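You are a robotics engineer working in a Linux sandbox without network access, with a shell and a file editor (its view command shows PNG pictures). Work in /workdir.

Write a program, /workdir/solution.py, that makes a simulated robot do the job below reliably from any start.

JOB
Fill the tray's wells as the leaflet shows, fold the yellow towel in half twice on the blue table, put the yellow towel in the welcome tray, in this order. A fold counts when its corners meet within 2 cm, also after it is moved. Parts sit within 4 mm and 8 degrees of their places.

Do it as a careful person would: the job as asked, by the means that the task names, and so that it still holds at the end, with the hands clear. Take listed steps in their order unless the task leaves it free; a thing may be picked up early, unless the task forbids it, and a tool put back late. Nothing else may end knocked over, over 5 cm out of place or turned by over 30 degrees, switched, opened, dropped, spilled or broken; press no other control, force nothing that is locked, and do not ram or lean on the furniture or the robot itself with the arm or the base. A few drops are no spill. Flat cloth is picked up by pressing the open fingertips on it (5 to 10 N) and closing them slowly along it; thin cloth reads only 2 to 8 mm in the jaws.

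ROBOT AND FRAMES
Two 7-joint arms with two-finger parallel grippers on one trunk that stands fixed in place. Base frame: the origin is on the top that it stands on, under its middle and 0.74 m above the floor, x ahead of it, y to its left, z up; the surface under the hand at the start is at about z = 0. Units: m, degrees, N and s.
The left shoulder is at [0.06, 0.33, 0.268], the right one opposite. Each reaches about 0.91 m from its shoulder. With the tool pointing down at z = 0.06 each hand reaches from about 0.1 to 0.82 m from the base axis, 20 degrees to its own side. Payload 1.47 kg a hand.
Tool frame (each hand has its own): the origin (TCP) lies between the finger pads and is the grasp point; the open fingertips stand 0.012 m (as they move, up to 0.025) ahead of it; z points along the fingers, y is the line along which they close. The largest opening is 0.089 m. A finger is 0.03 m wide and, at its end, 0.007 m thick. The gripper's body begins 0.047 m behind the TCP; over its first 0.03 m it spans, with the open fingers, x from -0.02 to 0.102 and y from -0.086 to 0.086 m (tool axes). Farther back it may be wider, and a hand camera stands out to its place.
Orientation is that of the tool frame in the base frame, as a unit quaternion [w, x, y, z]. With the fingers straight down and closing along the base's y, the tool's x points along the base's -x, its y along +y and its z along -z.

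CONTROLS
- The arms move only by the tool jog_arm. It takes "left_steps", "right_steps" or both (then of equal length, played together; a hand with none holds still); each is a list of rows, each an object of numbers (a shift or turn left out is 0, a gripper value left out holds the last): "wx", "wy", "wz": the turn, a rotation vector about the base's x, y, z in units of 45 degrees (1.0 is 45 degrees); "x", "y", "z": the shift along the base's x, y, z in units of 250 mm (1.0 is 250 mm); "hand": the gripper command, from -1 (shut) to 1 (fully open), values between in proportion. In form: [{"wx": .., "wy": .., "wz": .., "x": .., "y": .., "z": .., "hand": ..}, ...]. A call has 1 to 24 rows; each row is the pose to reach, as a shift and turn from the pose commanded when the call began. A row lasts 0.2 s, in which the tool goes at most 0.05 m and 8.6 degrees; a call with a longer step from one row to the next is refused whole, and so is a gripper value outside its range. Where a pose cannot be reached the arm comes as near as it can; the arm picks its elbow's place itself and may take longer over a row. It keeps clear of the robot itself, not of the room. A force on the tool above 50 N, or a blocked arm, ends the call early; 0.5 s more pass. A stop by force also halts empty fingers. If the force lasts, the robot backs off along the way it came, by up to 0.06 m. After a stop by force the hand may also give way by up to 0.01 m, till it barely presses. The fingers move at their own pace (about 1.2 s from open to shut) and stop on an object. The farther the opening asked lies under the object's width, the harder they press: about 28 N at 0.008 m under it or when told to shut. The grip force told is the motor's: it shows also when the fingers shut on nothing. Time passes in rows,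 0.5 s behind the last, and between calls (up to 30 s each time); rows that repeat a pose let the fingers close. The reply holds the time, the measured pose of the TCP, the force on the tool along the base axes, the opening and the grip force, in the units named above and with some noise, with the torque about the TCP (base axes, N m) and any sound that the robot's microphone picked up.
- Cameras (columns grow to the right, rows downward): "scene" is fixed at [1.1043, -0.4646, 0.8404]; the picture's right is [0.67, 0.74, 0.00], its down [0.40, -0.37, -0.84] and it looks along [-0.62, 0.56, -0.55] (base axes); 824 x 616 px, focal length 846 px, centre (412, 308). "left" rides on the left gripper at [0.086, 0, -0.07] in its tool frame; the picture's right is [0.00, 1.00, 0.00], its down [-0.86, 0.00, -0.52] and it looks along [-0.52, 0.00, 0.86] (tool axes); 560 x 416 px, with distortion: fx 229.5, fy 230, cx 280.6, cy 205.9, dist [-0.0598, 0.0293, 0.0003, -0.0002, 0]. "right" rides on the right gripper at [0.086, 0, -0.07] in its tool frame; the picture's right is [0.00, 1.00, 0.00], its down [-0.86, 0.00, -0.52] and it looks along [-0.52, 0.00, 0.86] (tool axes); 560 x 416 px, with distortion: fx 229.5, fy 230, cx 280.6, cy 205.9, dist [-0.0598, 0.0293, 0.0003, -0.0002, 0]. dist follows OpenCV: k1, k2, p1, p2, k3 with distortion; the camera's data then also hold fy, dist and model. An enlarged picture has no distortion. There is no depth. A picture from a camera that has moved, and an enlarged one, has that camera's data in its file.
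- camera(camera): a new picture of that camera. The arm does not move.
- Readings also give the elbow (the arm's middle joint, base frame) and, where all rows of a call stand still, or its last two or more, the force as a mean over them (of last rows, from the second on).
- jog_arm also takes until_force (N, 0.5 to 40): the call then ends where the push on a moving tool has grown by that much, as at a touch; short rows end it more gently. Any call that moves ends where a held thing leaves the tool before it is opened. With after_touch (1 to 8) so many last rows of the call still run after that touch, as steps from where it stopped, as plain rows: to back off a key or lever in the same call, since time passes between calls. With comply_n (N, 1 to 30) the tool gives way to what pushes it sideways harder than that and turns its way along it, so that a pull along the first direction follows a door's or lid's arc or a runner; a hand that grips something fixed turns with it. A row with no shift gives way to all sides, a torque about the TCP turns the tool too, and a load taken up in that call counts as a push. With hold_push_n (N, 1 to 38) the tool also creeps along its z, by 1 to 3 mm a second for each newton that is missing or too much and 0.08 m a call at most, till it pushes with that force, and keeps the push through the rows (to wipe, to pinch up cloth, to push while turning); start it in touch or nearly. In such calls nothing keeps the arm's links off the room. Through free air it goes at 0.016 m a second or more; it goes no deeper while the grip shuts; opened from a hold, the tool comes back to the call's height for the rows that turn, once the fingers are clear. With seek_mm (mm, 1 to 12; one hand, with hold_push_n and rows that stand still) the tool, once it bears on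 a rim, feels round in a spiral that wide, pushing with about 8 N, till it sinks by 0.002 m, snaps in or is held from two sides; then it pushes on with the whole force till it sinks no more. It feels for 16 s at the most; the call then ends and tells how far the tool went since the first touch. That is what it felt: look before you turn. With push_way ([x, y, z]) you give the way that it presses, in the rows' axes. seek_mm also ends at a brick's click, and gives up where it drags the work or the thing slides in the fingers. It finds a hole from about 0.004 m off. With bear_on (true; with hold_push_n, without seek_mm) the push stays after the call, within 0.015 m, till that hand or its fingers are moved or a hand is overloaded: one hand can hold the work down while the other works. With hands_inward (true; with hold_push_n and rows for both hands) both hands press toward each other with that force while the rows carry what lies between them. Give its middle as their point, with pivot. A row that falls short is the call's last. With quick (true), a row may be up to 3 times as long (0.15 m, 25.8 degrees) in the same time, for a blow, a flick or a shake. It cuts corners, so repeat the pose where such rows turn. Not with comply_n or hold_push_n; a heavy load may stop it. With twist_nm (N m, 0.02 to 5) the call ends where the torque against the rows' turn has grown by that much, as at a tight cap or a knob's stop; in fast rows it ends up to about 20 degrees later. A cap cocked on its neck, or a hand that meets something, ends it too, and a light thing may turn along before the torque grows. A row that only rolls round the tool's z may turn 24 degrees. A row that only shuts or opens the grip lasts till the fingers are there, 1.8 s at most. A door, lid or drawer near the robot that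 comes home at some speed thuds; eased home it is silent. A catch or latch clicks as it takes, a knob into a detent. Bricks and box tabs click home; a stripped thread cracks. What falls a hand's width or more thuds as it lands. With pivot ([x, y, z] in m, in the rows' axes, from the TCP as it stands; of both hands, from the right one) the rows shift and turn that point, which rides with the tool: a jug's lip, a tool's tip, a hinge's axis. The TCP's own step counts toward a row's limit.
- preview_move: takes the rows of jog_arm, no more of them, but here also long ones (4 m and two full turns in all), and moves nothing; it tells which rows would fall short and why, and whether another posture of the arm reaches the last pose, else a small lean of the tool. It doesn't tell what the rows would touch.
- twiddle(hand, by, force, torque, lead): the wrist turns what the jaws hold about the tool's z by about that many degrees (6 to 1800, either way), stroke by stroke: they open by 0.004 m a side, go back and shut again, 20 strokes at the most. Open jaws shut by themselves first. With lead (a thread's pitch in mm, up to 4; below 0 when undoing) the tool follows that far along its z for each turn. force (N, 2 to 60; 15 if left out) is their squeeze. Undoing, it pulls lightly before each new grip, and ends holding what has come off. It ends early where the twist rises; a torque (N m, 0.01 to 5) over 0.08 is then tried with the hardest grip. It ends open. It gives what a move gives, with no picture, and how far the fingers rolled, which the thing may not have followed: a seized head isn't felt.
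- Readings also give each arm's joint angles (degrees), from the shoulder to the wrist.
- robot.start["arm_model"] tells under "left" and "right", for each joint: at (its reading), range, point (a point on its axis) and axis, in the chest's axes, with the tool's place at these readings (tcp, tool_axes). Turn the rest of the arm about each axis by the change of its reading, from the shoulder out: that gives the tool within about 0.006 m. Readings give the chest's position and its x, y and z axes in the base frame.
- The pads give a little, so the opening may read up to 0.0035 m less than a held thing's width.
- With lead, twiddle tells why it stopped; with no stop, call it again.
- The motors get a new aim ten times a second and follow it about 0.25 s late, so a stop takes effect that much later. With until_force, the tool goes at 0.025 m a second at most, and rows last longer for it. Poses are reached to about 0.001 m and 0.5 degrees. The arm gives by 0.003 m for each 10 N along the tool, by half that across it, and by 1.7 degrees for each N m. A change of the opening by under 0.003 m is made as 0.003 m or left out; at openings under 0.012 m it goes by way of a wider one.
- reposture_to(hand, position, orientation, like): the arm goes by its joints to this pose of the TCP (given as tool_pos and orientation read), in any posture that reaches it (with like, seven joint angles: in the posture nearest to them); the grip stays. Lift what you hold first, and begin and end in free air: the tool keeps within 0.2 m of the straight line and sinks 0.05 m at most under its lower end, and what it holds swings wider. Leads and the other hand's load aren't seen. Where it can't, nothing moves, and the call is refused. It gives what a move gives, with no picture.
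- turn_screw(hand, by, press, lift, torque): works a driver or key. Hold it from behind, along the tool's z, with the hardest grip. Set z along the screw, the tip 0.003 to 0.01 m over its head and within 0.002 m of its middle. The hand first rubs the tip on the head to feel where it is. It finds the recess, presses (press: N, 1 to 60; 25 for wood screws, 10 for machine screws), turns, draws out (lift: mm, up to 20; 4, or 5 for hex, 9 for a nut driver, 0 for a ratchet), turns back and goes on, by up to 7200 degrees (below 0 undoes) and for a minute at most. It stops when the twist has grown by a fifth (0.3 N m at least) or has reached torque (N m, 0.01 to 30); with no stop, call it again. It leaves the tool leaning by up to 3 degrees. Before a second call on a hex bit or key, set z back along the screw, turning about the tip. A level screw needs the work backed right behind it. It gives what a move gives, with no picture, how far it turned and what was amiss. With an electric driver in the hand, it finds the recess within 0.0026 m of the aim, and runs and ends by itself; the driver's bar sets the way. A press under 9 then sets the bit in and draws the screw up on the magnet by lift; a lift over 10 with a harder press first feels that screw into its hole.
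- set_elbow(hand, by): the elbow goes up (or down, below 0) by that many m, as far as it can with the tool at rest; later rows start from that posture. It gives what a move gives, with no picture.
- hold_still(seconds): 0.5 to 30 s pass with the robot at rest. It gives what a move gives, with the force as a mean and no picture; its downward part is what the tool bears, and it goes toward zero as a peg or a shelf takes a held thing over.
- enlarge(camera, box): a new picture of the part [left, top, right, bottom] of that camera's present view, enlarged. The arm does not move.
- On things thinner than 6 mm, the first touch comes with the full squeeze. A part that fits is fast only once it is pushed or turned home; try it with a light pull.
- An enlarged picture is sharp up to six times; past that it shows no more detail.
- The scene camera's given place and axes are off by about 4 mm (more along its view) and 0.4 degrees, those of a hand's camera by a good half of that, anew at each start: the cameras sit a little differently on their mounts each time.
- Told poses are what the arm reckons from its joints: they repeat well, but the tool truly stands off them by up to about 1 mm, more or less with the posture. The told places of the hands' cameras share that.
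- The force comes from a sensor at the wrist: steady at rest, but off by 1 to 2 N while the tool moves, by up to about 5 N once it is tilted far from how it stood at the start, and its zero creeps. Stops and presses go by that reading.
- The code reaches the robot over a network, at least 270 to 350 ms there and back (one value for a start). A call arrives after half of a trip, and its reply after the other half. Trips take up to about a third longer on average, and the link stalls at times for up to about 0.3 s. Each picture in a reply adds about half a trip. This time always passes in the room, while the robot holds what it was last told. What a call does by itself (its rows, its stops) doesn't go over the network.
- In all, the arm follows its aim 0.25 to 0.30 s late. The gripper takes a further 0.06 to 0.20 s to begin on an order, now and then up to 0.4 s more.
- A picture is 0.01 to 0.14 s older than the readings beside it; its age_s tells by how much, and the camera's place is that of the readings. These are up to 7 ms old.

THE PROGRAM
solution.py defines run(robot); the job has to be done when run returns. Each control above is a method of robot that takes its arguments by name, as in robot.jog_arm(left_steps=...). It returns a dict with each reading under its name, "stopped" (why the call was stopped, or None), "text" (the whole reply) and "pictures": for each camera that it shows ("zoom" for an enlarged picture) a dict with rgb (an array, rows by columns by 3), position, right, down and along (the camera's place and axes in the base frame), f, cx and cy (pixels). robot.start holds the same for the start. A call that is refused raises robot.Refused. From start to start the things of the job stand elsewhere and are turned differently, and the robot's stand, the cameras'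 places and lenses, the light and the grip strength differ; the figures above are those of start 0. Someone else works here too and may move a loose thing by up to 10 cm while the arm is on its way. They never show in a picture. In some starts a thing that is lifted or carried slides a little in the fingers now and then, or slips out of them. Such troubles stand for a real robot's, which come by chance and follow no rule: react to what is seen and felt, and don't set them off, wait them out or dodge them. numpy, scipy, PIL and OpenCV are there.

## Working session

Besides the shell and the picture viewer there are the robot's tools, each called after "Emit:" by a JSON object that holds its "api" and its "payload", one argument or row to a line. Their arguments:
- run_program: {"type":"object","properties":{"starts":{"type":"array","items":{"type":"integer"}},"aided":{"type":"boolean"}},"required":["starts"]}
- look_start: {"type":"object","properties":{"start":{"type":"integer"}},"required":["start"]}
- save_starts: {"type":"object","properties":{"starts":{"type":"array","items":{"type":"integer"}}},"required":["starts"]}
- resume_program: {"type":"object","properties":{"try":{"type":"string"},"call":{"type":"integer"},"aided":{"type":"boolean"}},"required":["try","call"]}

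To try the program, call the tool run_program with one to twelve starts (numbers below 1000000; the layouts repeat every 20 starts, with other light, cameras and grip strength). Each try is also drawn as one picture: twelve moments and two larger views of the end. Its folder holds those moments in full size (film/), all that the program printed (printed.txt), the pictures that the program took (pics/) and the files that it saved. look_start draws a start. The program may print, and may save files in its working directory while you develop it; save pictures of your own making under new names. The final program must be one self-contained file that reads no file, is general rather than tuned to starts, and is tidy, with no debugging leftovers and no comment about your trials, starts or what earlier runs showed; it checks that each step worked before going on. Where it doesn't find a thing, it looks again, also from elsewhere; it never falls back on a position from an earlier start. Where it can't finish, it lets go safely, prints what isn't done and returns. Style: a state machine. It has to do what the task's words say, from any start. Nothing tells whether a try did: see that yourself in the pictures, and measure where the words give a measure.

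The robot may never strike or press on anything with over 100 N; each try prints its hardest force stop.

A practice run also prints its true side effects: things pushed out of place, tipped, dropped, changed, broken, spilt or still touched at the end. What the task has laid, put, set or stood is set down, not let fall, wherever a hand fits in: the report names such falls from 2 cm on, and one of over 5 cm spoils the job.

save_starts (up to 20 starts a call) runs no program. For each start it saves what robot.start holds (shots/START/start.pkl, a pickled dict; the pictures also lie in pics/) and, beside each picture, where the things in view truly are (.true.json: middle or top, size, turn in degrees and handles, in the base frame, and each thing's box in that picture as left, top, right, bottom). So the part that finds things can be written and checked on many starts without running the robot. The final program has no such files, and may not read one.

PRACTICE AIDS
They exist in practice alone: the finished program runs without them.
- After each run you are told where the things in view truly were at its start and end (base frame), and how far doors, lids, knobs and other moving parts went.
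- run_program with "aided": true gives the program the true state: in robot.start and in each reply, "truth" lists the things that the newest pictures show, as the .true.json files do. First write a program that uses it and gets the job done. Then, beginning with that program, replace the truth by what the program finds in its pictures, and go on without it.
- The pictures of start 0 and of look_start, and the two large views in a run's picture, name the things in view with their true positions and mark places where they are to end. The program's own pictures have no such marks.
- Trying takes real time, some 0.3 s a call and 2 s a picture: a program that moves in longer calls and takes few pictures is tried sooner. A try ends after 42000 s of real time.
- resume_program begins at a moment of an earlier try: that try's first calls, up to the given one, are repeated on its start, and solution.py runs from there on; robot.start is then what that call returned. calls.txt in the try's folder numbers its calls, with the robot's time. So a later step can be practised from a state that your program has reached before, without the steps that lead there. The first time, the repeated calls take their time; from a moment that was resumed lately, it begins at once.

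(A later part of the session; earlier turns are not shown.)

```bash
cd /workdir/dev; sed -n 1,300p p7_towel.py
```

```text
from p6_parts import *
TUNE = dict(stagger=0.008, landing=0.026, end=1)
#<
# ----------------------------------------------------------------------------
# Taking hold of cloth
# ----------------------------------------------------------------------------

HOLDS_CLOTH = 0.0015         # the least opening that cloth leaves in the jaws
ONE_LAYER = 0.0082           # the most that a single layer leaves

# The inner fingertip stays on the anchor while the outer one comes `inward` and rolls the cloth up against it.
# R: the tool's orientation; opening, closed: before and after; step: how much higher the inner fingertip stands
Pinch = namedtuple("Pinch", "anchor inward R opening closed step")


def pinch_pose(pinch, opening, height, lean=0.0):
    """The tool's pose with the inner fingertip at this height over the anchor; it leans its fingers inward."""
    lean += np.degrees(np.arctan2(pinch.step, max(opening, 0.03)))
    R = turn(lean * np.cross(at(pinch.inward, 0.0), UP)) @ pinch.R
    inner = np.sign(R[:2, 1] @ pinch.inward)
    return Pose(at(pinch.anchor, height) - R @ [0.0, inner * opening / 2, tip_reach(opening)], R)


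def pinch_path(pinch, then=()):
    hover = pinch_pose(pinch, pinch.opening, 0.08)
    return [hover] + polyline([hover, pinch_pose(pinch, pinch.opening, 0.005), pinch_pose(pinch, pinch.closed, 0.005), *then])


def forward_of(along):
    """The direction square to this one that points away from the robot."""
    return left_of(along) * -np.sign(along[1])


def corner_pinch(outline, tip, inward, pitch, opening=0.045):
    spot = outline.pinch_spot(tip, inward, opening)
    return Pinch(spot + opening / 2 * inward, inward, downward(heading(forward_of(inward)), pitch), opening, 0.005, 0.0)


class ClothHands:
    """Pinching cloth up from the table and laying it down again."""

    def __init__(self, body):
        self.body = body

    def holding(self):
        return [hand for hand in HANDS if HOLDS_CLOTH <= self.body.opening(hand) < 0.028]

    def check(self, hands):
        for hand in hands:
            if hand not in self.holding():
                raise Setback(f"the {hand} hand has lost the towel")

    def touch(self, pinches, force):
        for hand in pinches:
            here = self.body.pose(hand)
            self.body.move({hand: Pose(at(here.p, 0.008), here.R)}, step=0.005, until_force=force)

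    def stroke(self, pinches, shares, depth=0.0, **options):
        """Takes the jaws through these shares of their stroke, with the inner fingertips at rest."""
        steps = {}
        for hand, pinch in pinches.items():
            openings = pinch.closed + np.array(shares) * (pinch.opening - pinch.closed)
            rows = self.body.rows(hand, [pinch_pose(pinch, opening, -depth) for opening in openings],
                                  here=pinch_pose(pinch, openings[0], 0.0))
            if "hold_push_n" in options:
                openings = np.array(shares) * pinch.opening
                rows = [{**row, "z": 0.7 * row["z"]} for row in rows]
            steps[hand + "_steps"] = [{**row, "hand": self.body.grip_value(opening)} for row, opening in zip(rows, openings)]
        stopped = self.body.call("jog_arm", **steps, **options)["stopped"]
        if stopped:
            raise Setback(stopped.split(";")[0])

    def take(self, pinches, free_down_to=0.035):
        """Presses the open fingertips on the cloth and closes them along it."""
        self.body.move({hand: pinch_pose(pinch, pinch.opening, free_down_to) for hand, pinch in pinches.items()})
        self.touch(pinches, 5)
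        rows = 1 + round(max(pinch.opening for pinch in pinches.values()) / 0.012)
        self.stroke(pinches, [1.0, *np.linspace(1.0, 0.0, rows), 0.0, 0.0], hold_push_n=8)

    def unroll(self, pinches, depth=0.0015):
        """Presses the fingertips on the cloth and opens them along it, which draws a pleat flat."""
        self.touch(pinches, 3)
        self.stroke(pinches, np.linspace(0.0, 1.0, 7), depth)

    def smooth(self, pinches):
        self.body.move({hand: pinch_pose(pinch, pinch.closed, 0.04) for hand, pinch in pinches.items()},
                       max(pinch.closed for pinch in pinches.values()))
        self.unroll(pinches)

    def follow(self, stations):
        """Carries the cloth through these poses, both hands in step if there are two."""
        self.body.jog({hand: [station[hand] for station in stations] for hand in stations[0]}, step=0.04)
        self.check(stations[0])

    def rise(self, hands, shift):
        self.body.move({hand: self.body.shifted(hand, shift) for hand in hands})


# ----------------------------------------------------------------------------
# States: the towel
# ----------------------------------------------------------------------------

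LEFTWARD = np.array([0.0, 1.0])
# (x, z, pitch) of both hands: from hanging in front of the table, back over its edge and down
HANGING = (0.57, 0.34, 0.0)
HALF_LAID = [(0.57, 0.28, 0.0), (0.45, 0.23, 0.0), (0.36, 0.17, -6.0), (0.29, 0.13, -10.0)]
LAID = [(0.27, 0.12, -14.0), (0.215, 0.045, -20.0)]
# (y toward the hand's own side, z, pitch) of one hand: up over the table's far side, then back and down
TRAIL = [(-0.15, 0.36, 10.0), (-0.25, 0.57, 42.0), (-0.19, 0.51, 30.0), (0.0, 0.31, 5.0), (0.27, 0.05, 0.0)]
CARRY_HEIGHT = 0.37          # the packet hangs clear of the parts from here

# reach: how far from the packet's end the inner fingertip stands; aside: how far toward its hems;
# landing: (way left to go, height, lean) as it is set down
PacketHold = namedtuple("PacketHold", "reach opening aside landing")
PACKET_HOLDS = {1: PacketHold(0.086, 0.078, 0.035, [(0.005, 0.06, -35.0), (0.0, 0.022, -35.0), (0.0, 0.022, 0.0)]),
                -1: PacketHold(0.1, 0.085, 0.01, [(0.0, 0.04, 0.0)])}


def over_corner(corner, ahead):
    return Pose(at(corner - 0.015 * ahead, 0.11), downward(heading(ahead)))


class TowelStates:
    """The states that spread the towel, fold it twice and put it into the tray."""

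    def __init__(self, body, scene):
        self.body, self.scene = body, scene
        self.cloth = ClothHands(body)
        self.outline = None
        self.choice = None       # the corners to take and the hands' pitches there
        self.drawn_by = None     # the hand that has just drawn the towel out
        self.hangs = 0           # how often it was hung out since
        self.misses = 0          # the tips in a row by which it could not be drawn out
        self.ends = None         # the front corners (left, right) of the folded towel
        self.packet = None       # the twice folded towel, its axis toward the open end
        self.tries = Counter()

    @property
    def centre(self):
        """The y about which the towel is worked, clear of the tray."""
        corners = placed(self.scene.tray, [at(TRAY_HALF * signs, 0.0) for signs in itertools.product((-1, 1), repeat=2)])
        return float(np.clip(corners[:, 1].min() - 0.36, -0.06, 0.0))

    @property
    def bed(self):
        """The middle of the tray's compartment for the towel."""
        return placed(self.scene.tray, [BED_MIDDLE, 0.0, 0.0])[:2]

    def abreast(self, half_span, x, z, pitch):
        return {hand: lookout(self.centre + SIDE[hand] * half_span, x, z, pitch=pitch) for hand in HANDS}

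    def go_both(self, plans, opening):
        self.body.side_by_side = True
        self.body.travel(plans, opening)

    def overview(self):
        """Finds the towel's outline from over the working place and, if it is not there, from farther along the table."""
        self.go_both({hand: [pose] for hand, pose in self.abreast(0.17, 0.45, 0.33, -15.0).items()}, 0.045)
        views = [self.scene.look(hand) for hand in HANDS]
        self.outline = Outline(views)
        for hand, pose in (("left", PARKED["left"]), ("right", lookout(-0.36))):
            if self.outline.area < 0.008 or SIDE[hand] * self.outline.middle[1] > 0.38:
                self.body.side_by_side = False
                views += filter(None, [self.scene.look_from(hand, pose)])
                self.outline = Outline(views)
        if self.outline.area < 0.008:
            raise GiveUp("the towel is not on the table")
        return self.outline

    def close_up(self, hand, spot, level=0.004):
        return Outline([self.scene.look(hand)], around(spot), level)

    def view_towel(self):
        """Hangs the towel out by a long hem if one shows, else by its diagonal once that is drawn out."""
        outline, self.packet = self.overview(), None
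        for left, right, flat in long_hems(outline) if self.hangs < 4 else []:
            if self.choose(left, right):
                return State.FIRST_FOLD if flat and outline.area > 0.095 else State.SPREAD
        left, right = outline.farthest(LEFTWARD), outline.farthest(-LEFTWARD)
        if self.drawn_by and np.linalg.norm(left - right) > 0.49 and self.choose(left, right):
            return State.SPREAD
        return State.DRAW_OUT

    def start_over(self):
        """The towel is folded badly and has to be shaken out again."""
        self.hangs = 4
        return State.VIEW_TOWEL

    def choose(self, left, right):
        """Chooses these tips for the two hands. True if they can take them."""
        tips, along = {"left": left, "right": right}, unit(left - right)
        pitches = {hand: self.pitch_for(hand, tips[hand], -SIDE[hand] * along, alone=False) for hand in HANDS}
        self.choice = tips, pitches
        return None not in pitches.values()

    def trail_path(self, hand):
        spots = [np.array([0.37, self.centre + SIDE[hand] * y, z]) for y, z, _ in TRAIL]
        stations = [Pose(spot, downward(azimuth(hand, spot), pitch)) for spot, (_, _, pitch) in zip(spots, TRAIL)]
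        return stations[:1] + polyline(stations)

    def corner_path(self, hand, pinch, alone):
        """The way down to a pinch and up again; for one hand alone, on through drawing the towel out."""
        path = pinch_path(pinch, [pinch_pose(pinch, pinch.closed, 0.18 if alone else 0.1)])
        trail = self.trail_path(hand)
        return path + arc(hand, path[-1], trail[0]) + trail if alone else path

    def pitch_for(self, hand, tip, inward, alone):
        self.body.side_by_side = not alone
        for pitch in (0.0, -15.0, 15.0):
            pinch = corner_pinch(self.outline, tip, inward, pitch)
            room = hand_room(pinch_pose(pinch, pinch.opening, 0.005), pinch.opening, self.scene.pillars(None, False))
            if room > 0.0 and self.body.can_do(hand, self.corner_path(hand, pinch, alone)):
                return pitch
        return None

    def take_corners(self, tips, pitches, inwards, one_layer):
        """Pinches the towel at these tips, each after a close look."""
        body = self.body
        pinches = {hand: corner_pinch(self.outline, tips[hand], inwards[hand], pitches[hand]) for hand in tips}
        body.travel({hand: self.corner_path(hand, pinch, alone=len(tips) == 1) for hand, pinch in pinches.items()}, 0.045)
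        todo, openings = list(tips), dict.fromkeys(tips, 0.045)
        for attempt in range(4):
            for hand in todo:
                near = self.close_up(hand, tips[hand])
                corner = near.corner_near(tips[hand], 0.03)
                if not near.real.any() or np.linalg.norm(near.points[near.real] - tips[hand], axis=1).min() > 0.035:
                    raise Setback("the towel no longer lies as it did")
                pinches[hand] = corner_pinch(near, corner.p if corner else tips[hand], inwards[hand], pitches[hand], openings[hand])
            self.cloth.take({hand: pinches[hand] for hand in todo})
            doubled = [hand for hand in todo if one_layer and body.opening(hand) > ONE_LAYER and attempt < 2]
            todo = [hand for hand in todo if hand not in self.cloth.holding() or hand in doubled]
            if not todo:
                return
            for hand in todo:
                openings[hand] += -0.008 if hand in doubled else 0.007
                if hand in doubled:
                    self.cloth.unroll({hand: pinches[hand]})
                body.grip([hand], openings[hand])
            body.move({hand: pinch_path(pinches[hand])[0] for hand in todo})
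        raise Setback("the towel's corner could not be pinched")

    def draw_towel_out(self):
        """Lifts the towel by one tip, so that it falls open, and draws it out along the table."""
        outline = self.outline
        tips = ([outline.farthest(-SIDE[self.drawn_by] * LEFTWARD)] if self.drawn_by else []) + outline.tips()
        self.misses += 1
        for tip in np.roll(tips, 1 - self.misses, 0):
            inward = unit(outline.middle - tip + 1e-6 * LEFTWARD)
            for hand in HANDS if tip[1] > outline.middle[1] else HANDS[::-1]:
                pitch = self.pitch_for(hand, tip, inward, alone=True)
                if pitch is not None:
                    self.scene.park(OTHER[hand])
                    self.take_corners({hand: tip}, {hand: pitch}, {hand: inward}, one_layer=True)
                    self.misses = 0
                    return self.trail(hand)
        raise Setback("no hand can reach a tip of the towel")

    def trail(self, hand):
        """Lifts what one hand holds till it hangs free, and lays it down toward that hand's side."""
        body, here, path = self.body, self.body.pose(hand), self.trail_path(hand)
        clear = CARRY_HEIGHT if apart(here, self.scene.tray) < 0.24 else 0.2
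        self.cloth.follow([{hand: Pose(at(here.p, max(here.p[2], clear)), here.R)}])
        body.travel({hand: path})
        self.cloth.follow([{hand: pose} for pose in path[1:]])
        body.grip([hand], 0.05)
        self.cloth.rise([hand], 0.1 * UP)
        self.drawn_by, self.hangs = hand, 0
        return State.VIEW_TOWEL

    def hang_out(self, one_layer):
        """Takes the chosen corners and hangs the towel out taut. Returns half the hands' span."""
        body = self.body
        tips, pitches = self.choice
        along = unit(tips["left"] - tips["right"])
        self.hangs += 1
        self.drawn_by = None
        self.take_corners(tips, pitches, {hand: -SIDE[hand] * along for hand in HANDS}, one_layer)
        half = max(0.1, apart(body.pose("left"), body.pose("right")) / 2 - 0.005)
        self.cloth.follow([{hand: body.shifted(hand, 0.07 * UP) for hand in HANDS},
                           self.abreast(half, 0.45, 0.3, 0.0), self.abreast(half, *HANGING)])
        body.move(self.abreast(0.3, *HANGING), until_force=2)
        self.cloth.check(HANDS)
        return apart(body.pose("left"), body.pose("right")) / 2 - 0.002

    def lay_back(self, half, stations):
        self.cloth.follow([self.abreast(min(half, 0.23) if x < 0.3 else half, x, z, pitch) for x, z, pitch in stations])
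        self.body.grip(HANDS, 0.05)
        self.cloth.rise(HANDS, [-0.01, 0.0, 0.08])
        return State.VIEW_TOWEL

    def spread_towel(self):
        return self.lay_back(self.hang_out(one_layer=False), HALF_LAID[:-1] + LAID)

    def lower_hem(self):
        """The ends (left, right) of the hem that lies on the table under the hands, if it is whole and flat."""
        outline = Outline([self.scene.look(hand) for hand in HANDS], Grid((0.45, self.centre), (0.24, 0.72), 0.001), 0.003)
        left, right = (outline.corner_near(np.array([0.45, self.centre + SIDE[hand] * TOWEL_LENGTH / 2]), 0.07) for hand in HANDS)
        if left is None or right is None or min(left.quality, right.quality) < 0.2:
            return None
        square = abs(np.linalg.norm(left.p - right.p) - TOWEL_LENGTH) < 0.03 and abs(left.p[0] - right.p[0]) < 0.05
```

```bash
cd /workdir/dev; sed -n 300,600p p7_towel.py
```

```text
        square = abs(np.linalg.norm(left.p - right.p) - TOWEL_LENGTH) < 0.03 and abs(left.p[0] - right.p[0]) < 0.05
        return (left.p, right.p) if square and outline.waviness(right, left) < 0.004 else None

    def make_first_fold(self):
        """Lays the hanging towel's lower half on the table and the held hem on the lower one."""
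        half = self.hang_out(one_layer=True)
        self.cloth.follow([self.abreast(half, *station) for station in HALF_LAID + [(0.35, 0.115, 10.0)]])
        hem = self.lower_hem()
        if hem is None:
            return self.lay_back(half, LAID)
        along = unit(hem[0] - hem[1])
        middle, ahead = np.mean(hem, 0) + TUNE["stagger"] * along, forward_of(along)
        R = downward(heading(ahead))
        self.cloth.follow([{hand: Pose(at(middle - back * ahead + SIDE[hand] * half * along, z), R) for hand in HANDS}
                           for back, z in ((0.08, 0.1), (0.04, 0.07), (0.018, 0.042))])
        laid = {hand: Pinch(middle - 0.018 * ahead + SIDE[hand] * (half - 0.0025) * along, -SIDE[hand] * along, R, 0.055, 0.005, 0.0)
                for hand in HANDS}
        self.cloth.unroll(laid)
        self.cloth.rise(HANDS, 0.03 * UP)
        self.cloth.smooth({hand: pinch._replace(anchor=pinch.anchor + 0.008 * pinch.inward, opening=0.06, closed=0.025)
                           for hand, pinch in laid.items()})
        self.cloth.rise(HANDS, 0.08 * UP)
        return State.CHECK_STRIP

    def check_strip(self):
        """Measures the once folded towel and finds the front corners of its ends."""
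        strip = rectangle_of(self.overview())
        print(f"strip: {strip.length:.3f} by {strip.width:.3f}, fill {strip.fill:.2f}")
        if not strip.measures(TOWEL_LENGTH, TOWEL_WIDTH / 2):
            return self.start_over()
        ahead = forward_of(strip.along)
        self.ends = {hand: strip.corner(SIDE[hand] * strip.along, ahead) for hand in HANDS}
        self.go_both({hand: [over_corner(end, ahead)] for hand, end in self.ends.items()}, 0.06)
        for hand in HANDS:
            corner = self.close_up(hand, self.ends[hand], 0.006).corner_near(self.ends[hand], 0.03)
            if corner is None:
                return self.look_again(State.CHECK_STRIP)
            self.ends[hand] = corner.p
        return State.SECOND_FOLD

    def look_again(self, state):
        """The folded towel's corner is not where it was: it is measured anew, and every third time folded anew."""
        self.tries[state] += 1
        return state if self.tries[state] % 3 else self.start_over()

    def make_second_fold(self):
        """Scoops one end of the strip up and turns it over on to the other end."""
        body = self.body
        body.side_by_side = False
        for hand in HANDS:
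            pinch, path = self.second_fold_plan(hand)
            if body.can_do(hand, pinch_path(pinch, path)):
                break
        else:
            return self.start_over()
        self.scene.park(OTHER[hand])
        body.travel({hand: pinch_path(pinch, path)}, pinch.opening)
        start = self.ends[OTHER[hand]]
        if self.close_up(hand, start, 0.006).corner_near(start, 0.012) is None:
            return self.look_again(State.CHECK_STRIP)
        self.cloth.take({hand: pinch})
        self.cloth.check([hand])
        self.cloth.follow([{hand: pose} for pose in path])
        body.grip([hand], 0.04)
        self.cloth.rise([hand], at(0.07 * pinch.inward, 0.04))
        self.packet = Rectangle(self.ends[hand] - TOWEL_LENGTH / 4 * pinch.inward - TOWEL_WIDTH / 4 * forward_of(pinch.inward),
                                pinch.inward, TOWEL_LENGTH / 2, TOWEL_WIDTH / 2, 1.0)
        return State.CHECK_PACKET

    def second_fold_plan(self, hand):
        start, end = self.ends[OTHER[hand]], self.ends[hand]
        length, along = np.linalg.norm(end - start), unit(end - start)
        ahead = forward_of(along)
        start, R = start - 0.055 * ahead, downward(heading(ahead))
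        stations = [(0.07, 0.08, 10), (0.13, 0.16, 25), (0.52 * length, 0.215, 40), (0.72 * length, 0.18, 48),
                    (length - TUNE["landing"] - 0.035, 0.11, 48), (length - TUNE["landing"], 0.045, 48)]
        path = [Pose(at(start + way * along, z), turn(lean * np.cross(UP, at(along, 0.0))) @ R) for way, z, lean in stations]
        return Pinch(start + 0.056 * along, along, R, 0.06, 0.011, 0.004), path

    def measure_packet(self, level):
        """Finds the twice folded towel from above, near where it was. True if it has its size."""
        middle = self.packet.middle
        for yaw in (0.0, azimuth("left", middle), 90.0):
            view = self.scene.look_from("left", Pose(at(middle + 0.03 * direction(yaw), 0.23), downward(yaw, -12.0)))
            found = rectangle_of(Outline([view] if view else [], around(middle, 0.5), level))
            print(f"packet: {found.length:.3f} by {found.width:.3f}, fill {found.fill:.2f}")
            if found.measures(TOWEL_LENGTH / 2, TOWEL_WIDTH / 2):
                self.packet = found._replace(along=found.along * np.sign(found.along @ self.packet.along))
                return True
        return False

    def check_packet(self):
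        if not self.scene.seek_tray():
            raise GiveUp("the tray was not found again")
        if not self.measure_packet(0.012):
            return self.start_over()
        ahead = forward_of(self.packet.along)
        self.scene.look_from("left", over_corner(self.packet.corner(self.packet.along, ahead), ahead))
        return State.STOW

    def layings(self, pinch, ahead=0.06):
        """Ways to lay the held packet into the tray, as the pinch once it lies and the path from a view of the tray."""
        tray, length, hold = self.scene.tray, self.packet.length, PACKET_HOLDS[TUNE["end"]]
        hang, options = length - hold.reach, []
        for way in (tray.R[:2, 1], -tray.R[:2, 1]):
            spin = turn([0.0, 0.0, heading(way) - heading(-pinch.inward)])
            anchor = self.bed + hold.aside * spin[:2, :2] @ forward_of(pinch.inward) + (hang - length / 2) * way
            laid = pinch._replace(anchor=anchor, inward=-way, R=spin @ pinch.R, opening=FULL_OPENING)
            stations = [(hang - 0.012, CARRY_HEIGHT - 0.04, 0.0), (hang - 0.012, hang + 0.025, 0.0), (hang - 0.05, hang - 0.02, 0.0),
                        (0.35 * hang, 0.6 * hang, 0.0), *hold.landing]
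            path = [Pose(at(tray.p + ahead * laid.R[:, 0], CARRY_HEIGHT), laid.R)]
            path += [pinch_pose(laid._replace(anchor=anchor - back * way), laid.closed, TRAY_FLOOR + z, lean) for back, z, lean in stations]
            room = min(hand_room(tool, 0.03, self.scene.pillars(None, False)) for tool in path)
            if room > 0.0 and self.body.can_do("left", [path[0]] + polyline(path)):
                options.append((room, laid, path))
        return [option[1:] for option in sorted(options, key=lambda option: -option[0])]

    def stowing_plan(self):
        """How the left hand takes the packet and lays it, if possible in one posture: (pinch, lift, laying); or None."""
        hold, plans = PACKET_HOLDS[TUNE["end"]], []
        along, hang = TUNE["end"] * self.packet.along, self.packet.length - hold.reach
        anchor = self.packet.middle + (self.packet.length / 2 - hold.reach) * along + hold.aside * forward_of(along)
        for facing in (forward_of(along), -forward_of(along)):
            pinch = Pinch(anchor, -along, downward(heading(facing)), hold.opening, 0.02, 0.0)
            lift = [pinch_pose(pinch._replace(anchor=anchor - back * along), pinch.closed, z)
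                    for back, z in ((0.02, 0.08), (0.6 * hang, hang), (0.9 * hang, hang + 0.06), (0.9 * hang, CARRY_HEIGHT - 0.025))]
            if self.body.can_do("left", pinch_path(pinch, lift)):
                plans += [(pinch, lift, laying) for laying in self.layings(pinch)]
        return next((plan for plan in plans if self.body.can_do("left", whole_carry(*plan))), plans[0] if plans else None)

    def come_over_tray(self, pinch, laying):
        """Takes the hanging packet over the tray, wherever that now is. Returns how to lay it."""
        scene = self.scene
        for ahead in (0.14, -0.02, 0.06, 0.14, 0.06):
            planned_for, (laid, path) = scene.tray, laying
            self.body.travel({"left": [path[0]] + polyline(path)})
            self.cloth.check(["left"])
            seen = scene.see_tray(scene.look("left"))
            if seen and apart(scene.tray, planned_for) < 0.015:
                shift = compose(scene.tray, inverse(planned_for))
                return (laid._replace(anchor=placed(shift, at(laid.anchor, 0.0))[:2], inward=shift.R[:2, :2] @ laid.inward,
                                      R=shift.R @ laid.R), [compose(shift, pose) for pose in path[1:]])
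            options = self.layings(pinch, 0.06 if seen else ahead)
            if not options:
                break
            laying = max(options, key=lambda option: option[0].inward @ laid.inward)
        raise Setback("the towel could not be brought over the tray")

    def stow_packet(self):
        """Pinches a pleat near the packet's end, carries it hanging and lays it into the tray."""
        body, hold = self.body, PACKET_HOLDS[TUNE["end"]]
        plan = self.stowing_plan()
        if plan is None:
            return self.start_over()
        pinch, lift, laying = plan
        carry = whole_carry(*plan)
        body.travel({"left": carry if body.can_do("left", carry) else pinch_path(pinch, lift)}, pinch.opening)
        end = pinch.anchor - hold.reach * pinch.inward
        near = self.close_up("left", end, 0.012)
        if near.corner_near(self.packet.corner(-pinch.inward, pinch.R[:2, 0]), 0.028) is None:
            return self.look_again(State.CHECK_PACKET)
        self.cloth.take({"left": pinch._replace(anchor=near.edge_toward(end, -pinch.inward) + hold.reach * pinch.inward)})
        self.cloth.check(["left"])
        self.cloth.follow([{"left": pose} for pose in lift])
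        laid, path = self.come_over_tray(pinch, laying)
        self.cloth.follow([{"left": pose} for pose in path])
        self.cloth.unroll({"left": laid}, depth=0.004)
        self.cloth.rise(["left"], 0.12 * UP)
        self.scene.look("left")
        self.packet = self.packet._replace(middle=self.bed, along=-TUNE["end"] * laid.inward)
        return State.CHECK_STOWED

    def check_stowed(self):
        self.measure_packet(TRAY_FLOOR + 0.014)
        return State.DONE

    def recover(self):
        """After a setback: what is still held of the towel is laid on the table, and the hands rise."""
        body = self.body
        body.call("hold_still", seconds=0.5)
        high = [hand for hand in self.cloth.holding() if body.pose(hand).p[2] > 0.08]
        if len(high) == 2:
            return self.lay_back(apart(body.pose("left"), body.pose("right")) / 2 - 0.005, HALF_LAID[2:-1] + LAID)
        free = [hand for hand in HANDS if hand not in high]
        body.grip(free, 0.05)
        low = [hand for hand in free if body.pose(hand).p[2] < 0.12]
        if low:
            self.cloth.rise(low, 0.09 * UP)
        body.side_by_side = False
        for hand in high:
            self.scene.park(OTHER[hand])
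            self.trail(hand)
        return State.VIEW_TOWEL


def whole_carry(pinch, lift, laying):
    path = laying[1]
    return pinch_path(pinch, lift) + arc("left", lift[-1], path[0]) + polyline(path)


# ----------------------------------------------------------------------------
# The state machine
# ----------------------------------------------------------------------------

MOST_VISITS = {State.VIEW_TOWEL: 30, State.RECOVER: 30}


class Job:
    """Runs the states till the job is done or cannot be."""

    def __init__(self, robot, start):
        self.body = Body(robot)
        self.scene = Scene(self.body, start)
        self.parts = PartStates(self.body, self.scene)
        self.towel = TowelStates(self.body, self.scene)
        self.stage = self.parts
        self.visits = Counter()

    def step(self, state):
        self.visits[state] += 1
        if self.visits[state] > MOST_VISITS.get(state, 90):
            raise GiveUp(f"the step {state.name} was tried too often")
        if state is not State.RECOVER:
            self.stage = self.parts if hasattr(self.parts, state.value) else self.towel
        try:
            return getattr(self.stage, state.value)()
        except Setback as setback:
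            print(f"{state.name}: {setback}")
            if state is State.RECOVER:
                self.let_go()
            return State.RECOVER

    def let_go(self):
        """Lowers what the hands hold till it rests on the table, opens them and lifts them clear."""
        body = self.body
        held = {hand: body.pose(hand) for hand in HANDS if body.grip_force(hand) > 5.0}
        with contextlib.suppress(Setback):
            if held:
                body.move({hand: Pose(np.array([min(pose.p[0], 0.4), pose.p[1], 0.04]), pose.R) for hand, pose in held.items()},
                          until_force=3)
        for hand in HANDS:
            with contextlib.suppress(Setback):
                body.grip([hand], body.opening(hand) + 0.02)
                body.move({hand: body.shifted(hand, max(0.0, 0.16 - body.pose(hand).p[2]) * UP)})

    def not_done(self):
        return ([f"the {part.name} is not in its well" for part in self.scene.empty()]
                + ["the towel is not folded twice"] * (self.towel.packet is None) + ["the towel is not in the tray"])

    def run(self):
        state = State.SURVEY
        try:
            while state is not State.DONE:
                state = self.step(state)
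        except GiveUp as reason:
            self.let_go()
            print(f"Stopped, since {reason}. Not done: {'; '.join(self.not_done())}.")
        else:
            print("The wells are filled, and the towel lies folded in the tray.")


def run(robot):
    Job(robot, robot.start).run()
```

```bash
cd /workdir/dev; cat p6_parts.py | sed -n 1,260p
```

```text
from p5_outline import *
#<
# ----------------------------------------------------------------------------
# What is known of the table
# ----------------------------------------------------------------------------

SURE = 0.42                  # the merit from which a part counts as found


class State(enum.Enum):
    SURVEY = "survey"
    CHOOSE = "choose_part"
    SEARCH = "search_part"
    TAKE = "take_part"
    SEAT = "seat_part"
    SET_DOWN = "set_part_down"
    CHECK_WELLS = "check_wells"
    VIEW_TOWEL = "view_towel"
    SPREAD = "spread_towel"
    DRAW_OUT = "draw_towel_out"
    FIRST_FOLD = "make_first_fold"
    CHECK_STRIP = "check_strip"
    SECOND_FOLD = "make_second_fold"
    CHECK_PACKET = "check_packet"
    STOW = "stow_packet"
    CHECK_STOWED = "check_stowed"
    RECOVER = "recover"
    DONE = "done"


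class GiveUp(Exception):
    """The job cannot be finished."""


def lookout(y, x=0.43, z=0.32, yaw=0.0, pitch=-15.0):
    return Pose(np.array([x, y, z]), downward(yaw, pitch))


def spots_around(middle, size, cell):
    return Grid(middle, size, cell).points(0.0).reshape(-1, 3)


def levelled(pose):
    return standing(at(pose.p, 0.0), heading(pose.R[:, 0]))


def apart(a, b):
    return float(np.linalg.norm(a.p[:2] - b.p[:2]))


def aligned(part, pose, old):
    """The pose, turned about the part's own axis to the look-alike that is nearest to an old pose."""
    turns = pose.R @ turn(np.outer(np.arange(0.0, 360.0, 1.0 if part.is_round else part.step), UP))
    return Pose(pose.p, turns[np.einsum("kij,ij->k", turns, old.R).argmax()])


class Scene:
    """The hands' cameras, and where they last showed the tray, the parts and the heaped towel."""

    def __init__(self, body, start):
        self.body = body
        self.mounts, self.table_colours = {}, {}
        for hand in HANDS:
            view = View(start["pictures"][hand])
            tool = Pose(np.array(start[hand + "_tool_pos"]), orientation_of(start[hand + "_orientation"]))
            shift, support = find_mount(view, tool, start[hand + "_opening"])
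            self.mounts[hand] = np.concatenate([shift * (support > 0.6), np.zeros(3)])
            self.table_colours[hand] = view.table_colour
        self.tray = None
        self.places = {}         # the poses of the loose parts
        self.seated = []         # the parts in their wells
        self.heap = np.zeros((0, 4))

    def look(self, hand):
        picture = self.body.call("camera", camera=hand)["pictures"][hand]
        return View(picture, self.mounts[hand], self.table_colours[hand])

    def park(self, hand):
        if not self.body.is_parked(hand):
            self.body.travel({hand: [PARKED[hand]]})

    def look_from(self, hand, pose):
        """A picture from this pose, with the other arm out of the way; None if the arm cannot get there."""
        try:
            self.park(OTHER[hand])
            self.body.travel({hand: [pose]})
        except OutOfReach:
            return None
        return self.look(hand)

    def empty(self):
        return [part for part in PARTS if part not in self.seated]

    def in_wells(self):
        return [(part, seat(part, self.tray)) for part in self.seated]

    def pillars(self, but, heap=True):
        """Upright cylinders that cover the other parts and the towel."""
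        things = [(part, pose) for part, pose in [*self.places.items(), *self.in_wells()] if part is not but]
        clear = np.full(len(self.heap), heap)
        for pose in self.places.values():
            clear &= np.linalg.norm(self.heap[:, :2] - pose.p[:2], axis=1) > 0.04
        return np.vstack([[[*SHOULDER["left"], 0.05, 0.3]], self.heap[clear], *(part.pillars(pose) for part, pose in things)])

    def find_near(self, part, views, pose, reach):
        """The part's pose within this reach of where it was, or None."""
        spots = spots_around(placed(pose, part.middle), (2 * reach,) * 2, 0.004 if reach < 0.03 else 0.008)
        found, merit = find_part(part, views, spots, fallen=not is_upright(pose))
        return aligned(part, found, pose) if merit > SURE else None

    def find_again(self, part, views):
        pose = self.places[part]
        return self.find_near(part, views, pose, 0.012) or self.find_near(part, views, pose, 0.125)

    def neighbours_moved(self, view, spot, but):
        """Looks anew at the loose parts round a spot. True if one of them is not where it was."""
        moved = False
        for part, pose in list(self.places.items()):
            if part is not but and apart(pose, spot) < 0.19 and is_upright(pose):
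                found = self.find_again(part, [view])
                if found and apart(found, pose) > 0.012 and part_merit(part, [view], found) > 1.4 * SURE:
                    self.places[part], moved = found, True
        return moved

    def see_tray(self, view, held=()):
        """Finds the tray in this picture. True if it is there."""
        in_the_way = [*held, *self.in_wells()]
        tray = find_tray(view, self.empty(), in_the_way, self.tray)
        if tray is None and self.tray is not None and self.empty():
            tray = find_tray(view, self.empty(), in_the_way)
        if tray is not None:
            self.tray = levelled(tray)
        return tray is not None

    def seek_tray(self, held=lambda: ()):
        """Looks for the tray from several places. True if it is found."""
        for pose in (PARKED["left"], lookout(0.45, 0.4), lookout(0.72, 0.38, yaw=30.0), lookout(0.6, 0.3, pitch=0.0),
                     lookout(0.58, 0.5, 0.42)):
            view = self.look_from("left", pose)
            if view and self.see_tray(view, held()):
                return True
        return False

    def views_of_wells(self):
        """Pictures from over the row of wells, taken one by one as they are asked for."""
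        row = placed(self.tray, [WELL_ROW, 0.0, 0.0])
        square = heading(self.tray.R[:, 0])
        yaws = sorted((square, square + 180.0), key=lambda yaw: abs(wrap(yaw - azimuth("left", row))))
        for yaw in [yaws[0], yaws[0] + 50.0, yaws[1], yaws[0] - 50.0]:
            view = self.look_from("left", lookout(row[1], row[0], 0.23, yaw, 0.0))
            if view:
                yield view

    def inspect_wells(self, parts):
        """What each of these parts' wells shows, from up to three sides."""
        shown = dict.fromkeys(parts)
        for view in itertools.islice(self.views_of_wells(), 3):
            for part in parts:
                if shown[part] != "part":
                    shown[part] = well_shows(part, view, self.tray) or shown[part]
            if all(what == "part" for what in shown.values()):
                break
        return shown


# ----------------------------------------------------------------------------
# States: filling the wells
# ----------------------------------------------------------------------------

PART_SPOTS = spots_around((0.24, 0.0), (0.54, 0.92), 0.008)
TABLE_SPOTS = spots_around((0.18, 0.25), (0.66, 1.44), 0.008)
SEARCH_PLACES = [("left", lookout(0.1)), ("right", lookout(-0.15)), ("left", lookout(0.36)), ("left", PARKED["left"]),
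                 ("left", lookout(0.72, 0.38, yaw=30.0)), ("right", lookout(-0.36)),
                 ("left", lookout(0.08, 0.28, yaw=-30.0, pitch=-25.0)), ("right", lookout(-0.08, 0.28, yaw=30.0, pitch=-25.0))]


class PartStates:
    """The states that put the parts into their wells."""

    def __init__(self, body, scene):
        self.body, self.scene = body, scene
        self.carry = None        # the planned carry
        self.holding = False
        self.least_hang = 0.0    # how far the held part's foot was under the TCP when it was taken
        self.wanted = None       # the part to search for
        self.lost_at = {}        # where each part was last seen or held
        self.second_views = {}   # an earlier picture of each fallen part
        self.failed = []         # (hand, tool pose) of holds that did not work
        self.tries = Counter()

    def survey(self):
        body, scene = self.body, self.scene
        body.travel({"left": [PARKED["left"]], "right": [lookout(-0.12)]}, FULL_OPENING)
        over_tray, views = scene.look("left"), [scene.look("right")]
        body.travel({"left": [lookout(0.22)], "right": [PARKED["right"]]})
        views.append(scene.look("left"))
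        scene.heap = Outline(views).pillars()
        for part in scene.empty():
            pose, merit = find_part(part, views, PART_SPOTS)
            if merit > SURE:
                scene.places[part] = pose
        if not (scene.see_tray(over_tray) or scene.seek_tray()):
            raise GiveUp("the tray was not found")
        return State.CHOOSE

    def shunned(self, hand, tool):
        return any(hand == other and np.linalg.norm(tool.p - pose.p) < 0.02 and np.linalg.norm(turn_between(tool.R, pose.R)) < 25
                   for other, pose in self.failed)

    def plan(self, part, aside=False):
        scene = self.scene
        for heap, spare in ((True, AMPLE), (True, 0.0), (False, 0.0)):
            carry = plan_carry(self.body, part, scene.places[part], scene.tray, scene.pillars(part, heap), self.shunned, spare, aside)
            if carry:
                return carry
        return None

    def choose_part(self):
        """Plans the next carry: the leaflet's next part, or a neighbour that is in its way."""
        scene = self.scene
        if not scene.empty():
            return State.CHECK_WELLS
        part = scene.empty()[0]
        self.tries[part] += 1
        if self.tries[part] > 16:
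            raise GiveUp(f"the {part.name} could not be put into its well")
        unseen = [other for other in scene.empty() if other not in scene.places and not self.tries[other, "search"]]
        if part not in scene.places or unseen:
            self.wanted = unseen[0] if unseen else part
            return State.SEARCH
        self.carry = self.plan(part)
        for other in sorted(scene.places, key=lambda other: apart(scene.places[other], scene.places[part]))[1:3]:
            if self.carry is None and apart(scene.places[other], scene.places[part]) < 0.14:
                self.carry = self.plan(other, aside=True)
        if self.carry is None:
            self.failed = self.failed[len(self.failed) // 2 + 1:]
            return self.lose(part)
        return State.TAKE

    def lose(self, part):
        """Forgets where the part is."""
        if part in self.scene.places:
            self.lost_at[part] = self.scene.places.pop(part)
        self.second_views.pop(part, None)
        return State.CHOOSE

    def search_part(self):
        """Looks for a part, standing or fallen, from more and more places."""
        part, scene = self.wanted, self.scene
        self.tries[part, "search"] += 1
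        near = self.lost_at.get(part, lookout(0.0))
        if apart(near, seat(part, scene.tray)) < 0.06 and scene.inspect_wells([part])[part] == "part":
            scene.seated.append(part)
            return State.CHOOSE
        places = sorted(SEARCH_PLACES, key=lambda place: apart(place[1], near))
        if part in self.lost_at:
            hand = "left" if near.p[1] > 0.0 else "right"
            places.insert(0, (hand, Pose(at(near.p, 0.28), downward(azimuth(hand, near.p), -5.0))))
        doubtful = []
        for hand, pose in places:
```

```bash
cd /workdir/dev; cat go.py x22.py x25.py dbg.py; cat queue.txt
```

```text
"""dev driver"""
import os,pickle,traceback,time
from p7_towel import *
import p7_towel
from dbg import Spy
def start_no(): return int(os.getcwd().split('start')[-1].split('/')[0])
def cstr(s):
    t=s.thing('towel'); C=np.array(t['own_corners'])*1000
    D=np.linalg.norm(C[:,None,:2]-C[:,:2],axis=2)
    if D.max()<60: return 'SPREAD %.0f '%D.max()+' '.join('%d,%d,%d'%tuple(c) for c in (C-[*C[C[:,2].argmin(),:2],0])[np.argsort(C[:,2])])
    if max(D[0,3],D[1,2])<60: return 'strip '+' '.join('%d,%d,%d'%tuple(c) for c in C)
    return 'o%.2f'%t['lies_open']
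def drive(s,job,state,stop=(),limit=200,quiet=(State.CHOOSE,),seconds=5400):
    trail=[]; rec=0
    try:
        for _ in range(limit):
            if state is State.DONE or state in stop or time.time()-s.t0>seconds: break
            n0=s.n; s.log('#',state.name,s.n); s.corner_zoom=state in(State.CHECK_STRIP,State.CHECK_PACKET,State.STOW,State.CHECK_STOWED); nxt=job.step(state)
            c=job.parts.carry
            if job.stage is job.parts:
                if state not in quiet: trail.append(state.name[:3].lower()+(':'+c.part.name[:3]+c.hand[0] if state is State.TAKE else ''))
            else:
                if trail: print(' '.join(trail)); trail=[]
                if state in(State.VIEW_TOWEL,State.CHECK_STRIP,State.CHECK_PACKET,State.CHECK_STOWED):
                    try: print(f"{s.n} {state.name[:1]+state.name[6:9]} {cstr(s)} >{nxt.name[:4]}")
                    except StopIteration: print(n0,state.name,'>',nxt.name)
            rec=rec+1 if nxt is State.RECOVER and state is State.RECOVER else 0
            if rec>3: break
            state=nxt
    except GiveUp as e: print('GIVEUP',e)
    except Exception: print(traceback.format_exc()[-900:])
    if trail: print(' '.join(trail))
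    print('end',state.name,'call',s.n,'t',round(s.last['t']),'real',round(time.time()-s.t0))
def resumed(robot):
    s=Spy(robot); n=start_no()
    st=pickle.load(open(f'/workdir/starts/{n}.pkl','rb')); job=Job(s,st)
    s.camera(camera='scene'); t=s.thing('oak'); job.scene.tray=standing(at(t['centre'],0),t['yaw']); job.scene.seated=list(PARTS); job.stage=job.towel
    return s,job
def fresh(robot):
    os.makedirs('/workdir/starts',exist_ok=True); pickle.dump(dict(robot.start),open(f'/workdir/starts/{start_no()}.pkl','wb'))
    s=Spy(robot); return s,Job(s,robot.start)
from go import *
def run(robot):
    p7_towel.TUNE['end']=1 if start_no()%2==0 else -1
    s,job=fresh(robot); drive(s,job,State.SURVEY,seconds=7200)
from go import *
from x24 import nxt_params
def offs(s):
    C=np.array(s.thing('towel')['own_corners'])*1000; D=np.linalg.norm(C[:,None,:2]-C[:,:2],axis=2)
    return 'D%.0f '%D.max()+' '.join('%d,%d,%d'%tuple(c) for c in (C-[*C[:,:2].mean(0),0]).round())
def cycle(s,job,packet,S=0.1,opening=0.085,closed=0.024,step=0.0,off=0.028,lean=0.0,end=1,back=None,push=8,look=1,depth=0.0015,land=((0.0,0.04,0),),force=3):
    T=job.towel; body=job.body; cl=T.cloth; along=packet.along*end; ahead=forward_of(along)
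    def Z(m):
        s.zoom(np.array(s.last['left_tool_pos'])-[0,0,0.0],0.11); print(m,s.last['left_opening'],[tuple(c) for c in ((np.array(s.thing('towel')['own_corners'])-s.last['left_tool_pos'])*1000).round().astype(int).tolist()])
    tip=packet.middle+packet.length/2*along+off*ahead
    pinch=Pinch(tip-S*along,-along,downward(heading(ahead)),opening,closed,step); hang=packet.length-S
    body.move({'left':pinch_path(pinch)[0]},opening)
    tip=T.close_up('left',tip,0.012).edge_toward(tip,along); pinch=pinch._replace(anchor=tip-S*along); print('before',offs(s))
    body.move({'left':pinch_pose(pinch,opening,0.03)}); cl.touch({'left':pinch},5)
    rows=1+round(opening/0.012); cl.stroke({'left':pinch},[1.0,*np.linspace(1.0,0.0,rows),0.0,0.0],hold_push_n=push)
    P=lambda b,z,l:{'left':pinch_pose(pinch._replace(anchor=pinch.anchor-b*along),closed,z,l)}
    cl.follow([P(0.02,0.08,0.4*lean),P(0.6*hang,hang,lean),P(0.9*hang,hang+0.06,lean)])
    Z('hang')
    cl.follow([P(hang-0.01,hang+0.02,lean),P(hang-0.05,hang-0.02,lean),P(0.35*hang,0.6*hang,0.6*lean)]+[P(*a) for a in land])
    if look: Z('laid')
    laid=pinch._replace(opening=back or min(S,opening)); cl.touch({'left':laid},force); cl.stroke({'left':laid},np.linspace(0,1,7),depth=depth); cl.rise(['left'],0.09*UP)
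    s.zoom(np.array(s.last['left_tool_pos'])-[0,0,0.06],0.11); print('after',offs(s),round(time.time()-s.t0))
def run(robot):
    k=nxt_params(); s,job=resumed(robot); T=job.towel
    C=np.array(s.thing('towel')['own_corners'])[:,:2].mean(0)
    T.packet=Rectangle(C-[0.08,0.125],np.array([0.,1.]),0.257,0.165,1.0)
    for _ in range(k.pop('n',1)):
        T.measure_packet(job.scene.look_from('left',lookout(T.packet.middle[1]+0.03,T.packet.middle[0]+0.02,0.22)),0.012)
        cycle(s,job,T.packet,**k)
import time, numpy as np, pickle, json, os
class Spy:
    """dev wrapper: logs every call to log.txt, keeps truth"""
    def __init__(s,robot):
        s._r=robot; s.start=robot.start; s.Refused=robot.Refused; s.t0=time.time(); s.f=open('log.txt','w'); s.truth={}; s.n=0; s.last=robot.start; s._tr(robot.start); s.lastpic=None
    def _tr(s,r):
        for t in r.get('truth') or []: s.truth[t['name']]=t
    def thing(s,n): return next(t for k,t in s.truth.items() if n in k)
    def log(s,*a): print(*a,file=s.f,flush=True)
    def __getattr__(s,name):
        def f(**k):
            s.n+=1
            d={a:(len(v) if a.endswith('steps') else v) for a,v in k.items() if a not in('like','orientation','position')}
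            try: r=getattr(s._r,name)(**k)
            except s.Refused as e: s.log(s.n,name,d,'REFUSED',e); raise
            s._tr(r); x=''
            if 'left_tool_pos' in r:
                s.last=r
                for h in ('left','right'):
                    if h+'_steps' in k or k.get('hand')==h: x+=f" |{h[0]} {r[h+'_tool_pos']} o={r[h+'_opening']} F={r[h+'_ft_force']} e={r[h+'_elbow'][0]:.2f}"
            ex=[l[:150] for l in r['text'].split('\n') if any(w in l for w in ['reach','sound','heard','short','stopped','first touch','hardest'])]
            s.log(f"{s.n} t={s.last['t']:.0f}/{time.time()-s.t0:.0f}",name,d,x,*ex)
            if r.get('pictures') and r.get('truth'):
                import glob
                fs=sorted(glob.glob('pics/*.png'))
                if fs: json.dump(r['truth'],open(fs[-1].replace('.png','.true.json'),'w'))
            if s.corner_zoom and name=='camera' and k['camera']!='scene': s.zoom_corner(k['camera'],r)
            if s.watch and name=='jog_arm': s.zoom(s.last[s.watch+'_tool_pos'])
            return r
        return f
    corner_zoom=False
    def zoom_corner(s,cam,r):
        from p2_view import View
        try: C=np.array(s.thing('towel')['own_corners'])
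        except StopIteration: return
        v=View(r['pictures'][cam]); d=np.linalg.norm(C-v.position,axis=1); p=C[d<d.min()+0.05].mean(0)
        if d.min()<0.26 and v.sees(p,30):
            c=np.clip(v.project(p),[72,54],[488,362]); s.enlarge(camera=cam,box=[int(c[0]-72),int(c[1]-54),int(c[0]+72),int(c[1]+54)])
    watch=None; scene=None; half=0.15
    def zoom(s,p,half=None):
        from p2_view import View
        if s.scene is None: s.scene=View(s.camera(camera='scene')['pictures']['scene'])
        v=s.scene; p=np.array(p)-[0,0,0.03]; c=v.project(p); h=(half or s.half)*v.focal[0]/np.linalg.norm(p-v.position)
        c=np.clip(c,[h*4/3,h],[824-h*4/3,616-h])
        s.enlarge(camera='scene',box=[int(c[0]-h*4/3),int(c[1]-h),int(c[0]+h*4/3),int(c[1]+h)])
        try: s.log('[C',(np.array(s.thing('towel')['own_corners'])*1000).round().astype(int).tolist())
        except StopIteration: pass
    def towel(s,m='',cam='scene',show=True):
        s.camera(camera=cam); t=s.thing('towel'); C=np.array(t['own_corners'])
        msg=f"[{s.last['t']:.0f}/{time.time()-s.t0:.0f}] {m} C={(C*1000).round().astype(int).tolist()} open={t['lies_open']} top={t['top_z']} o={s.last['left_opening']},{s.last['right_opening']}"
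        s.log(msg)
        if show: print(msg,flush=True)
        return C
```

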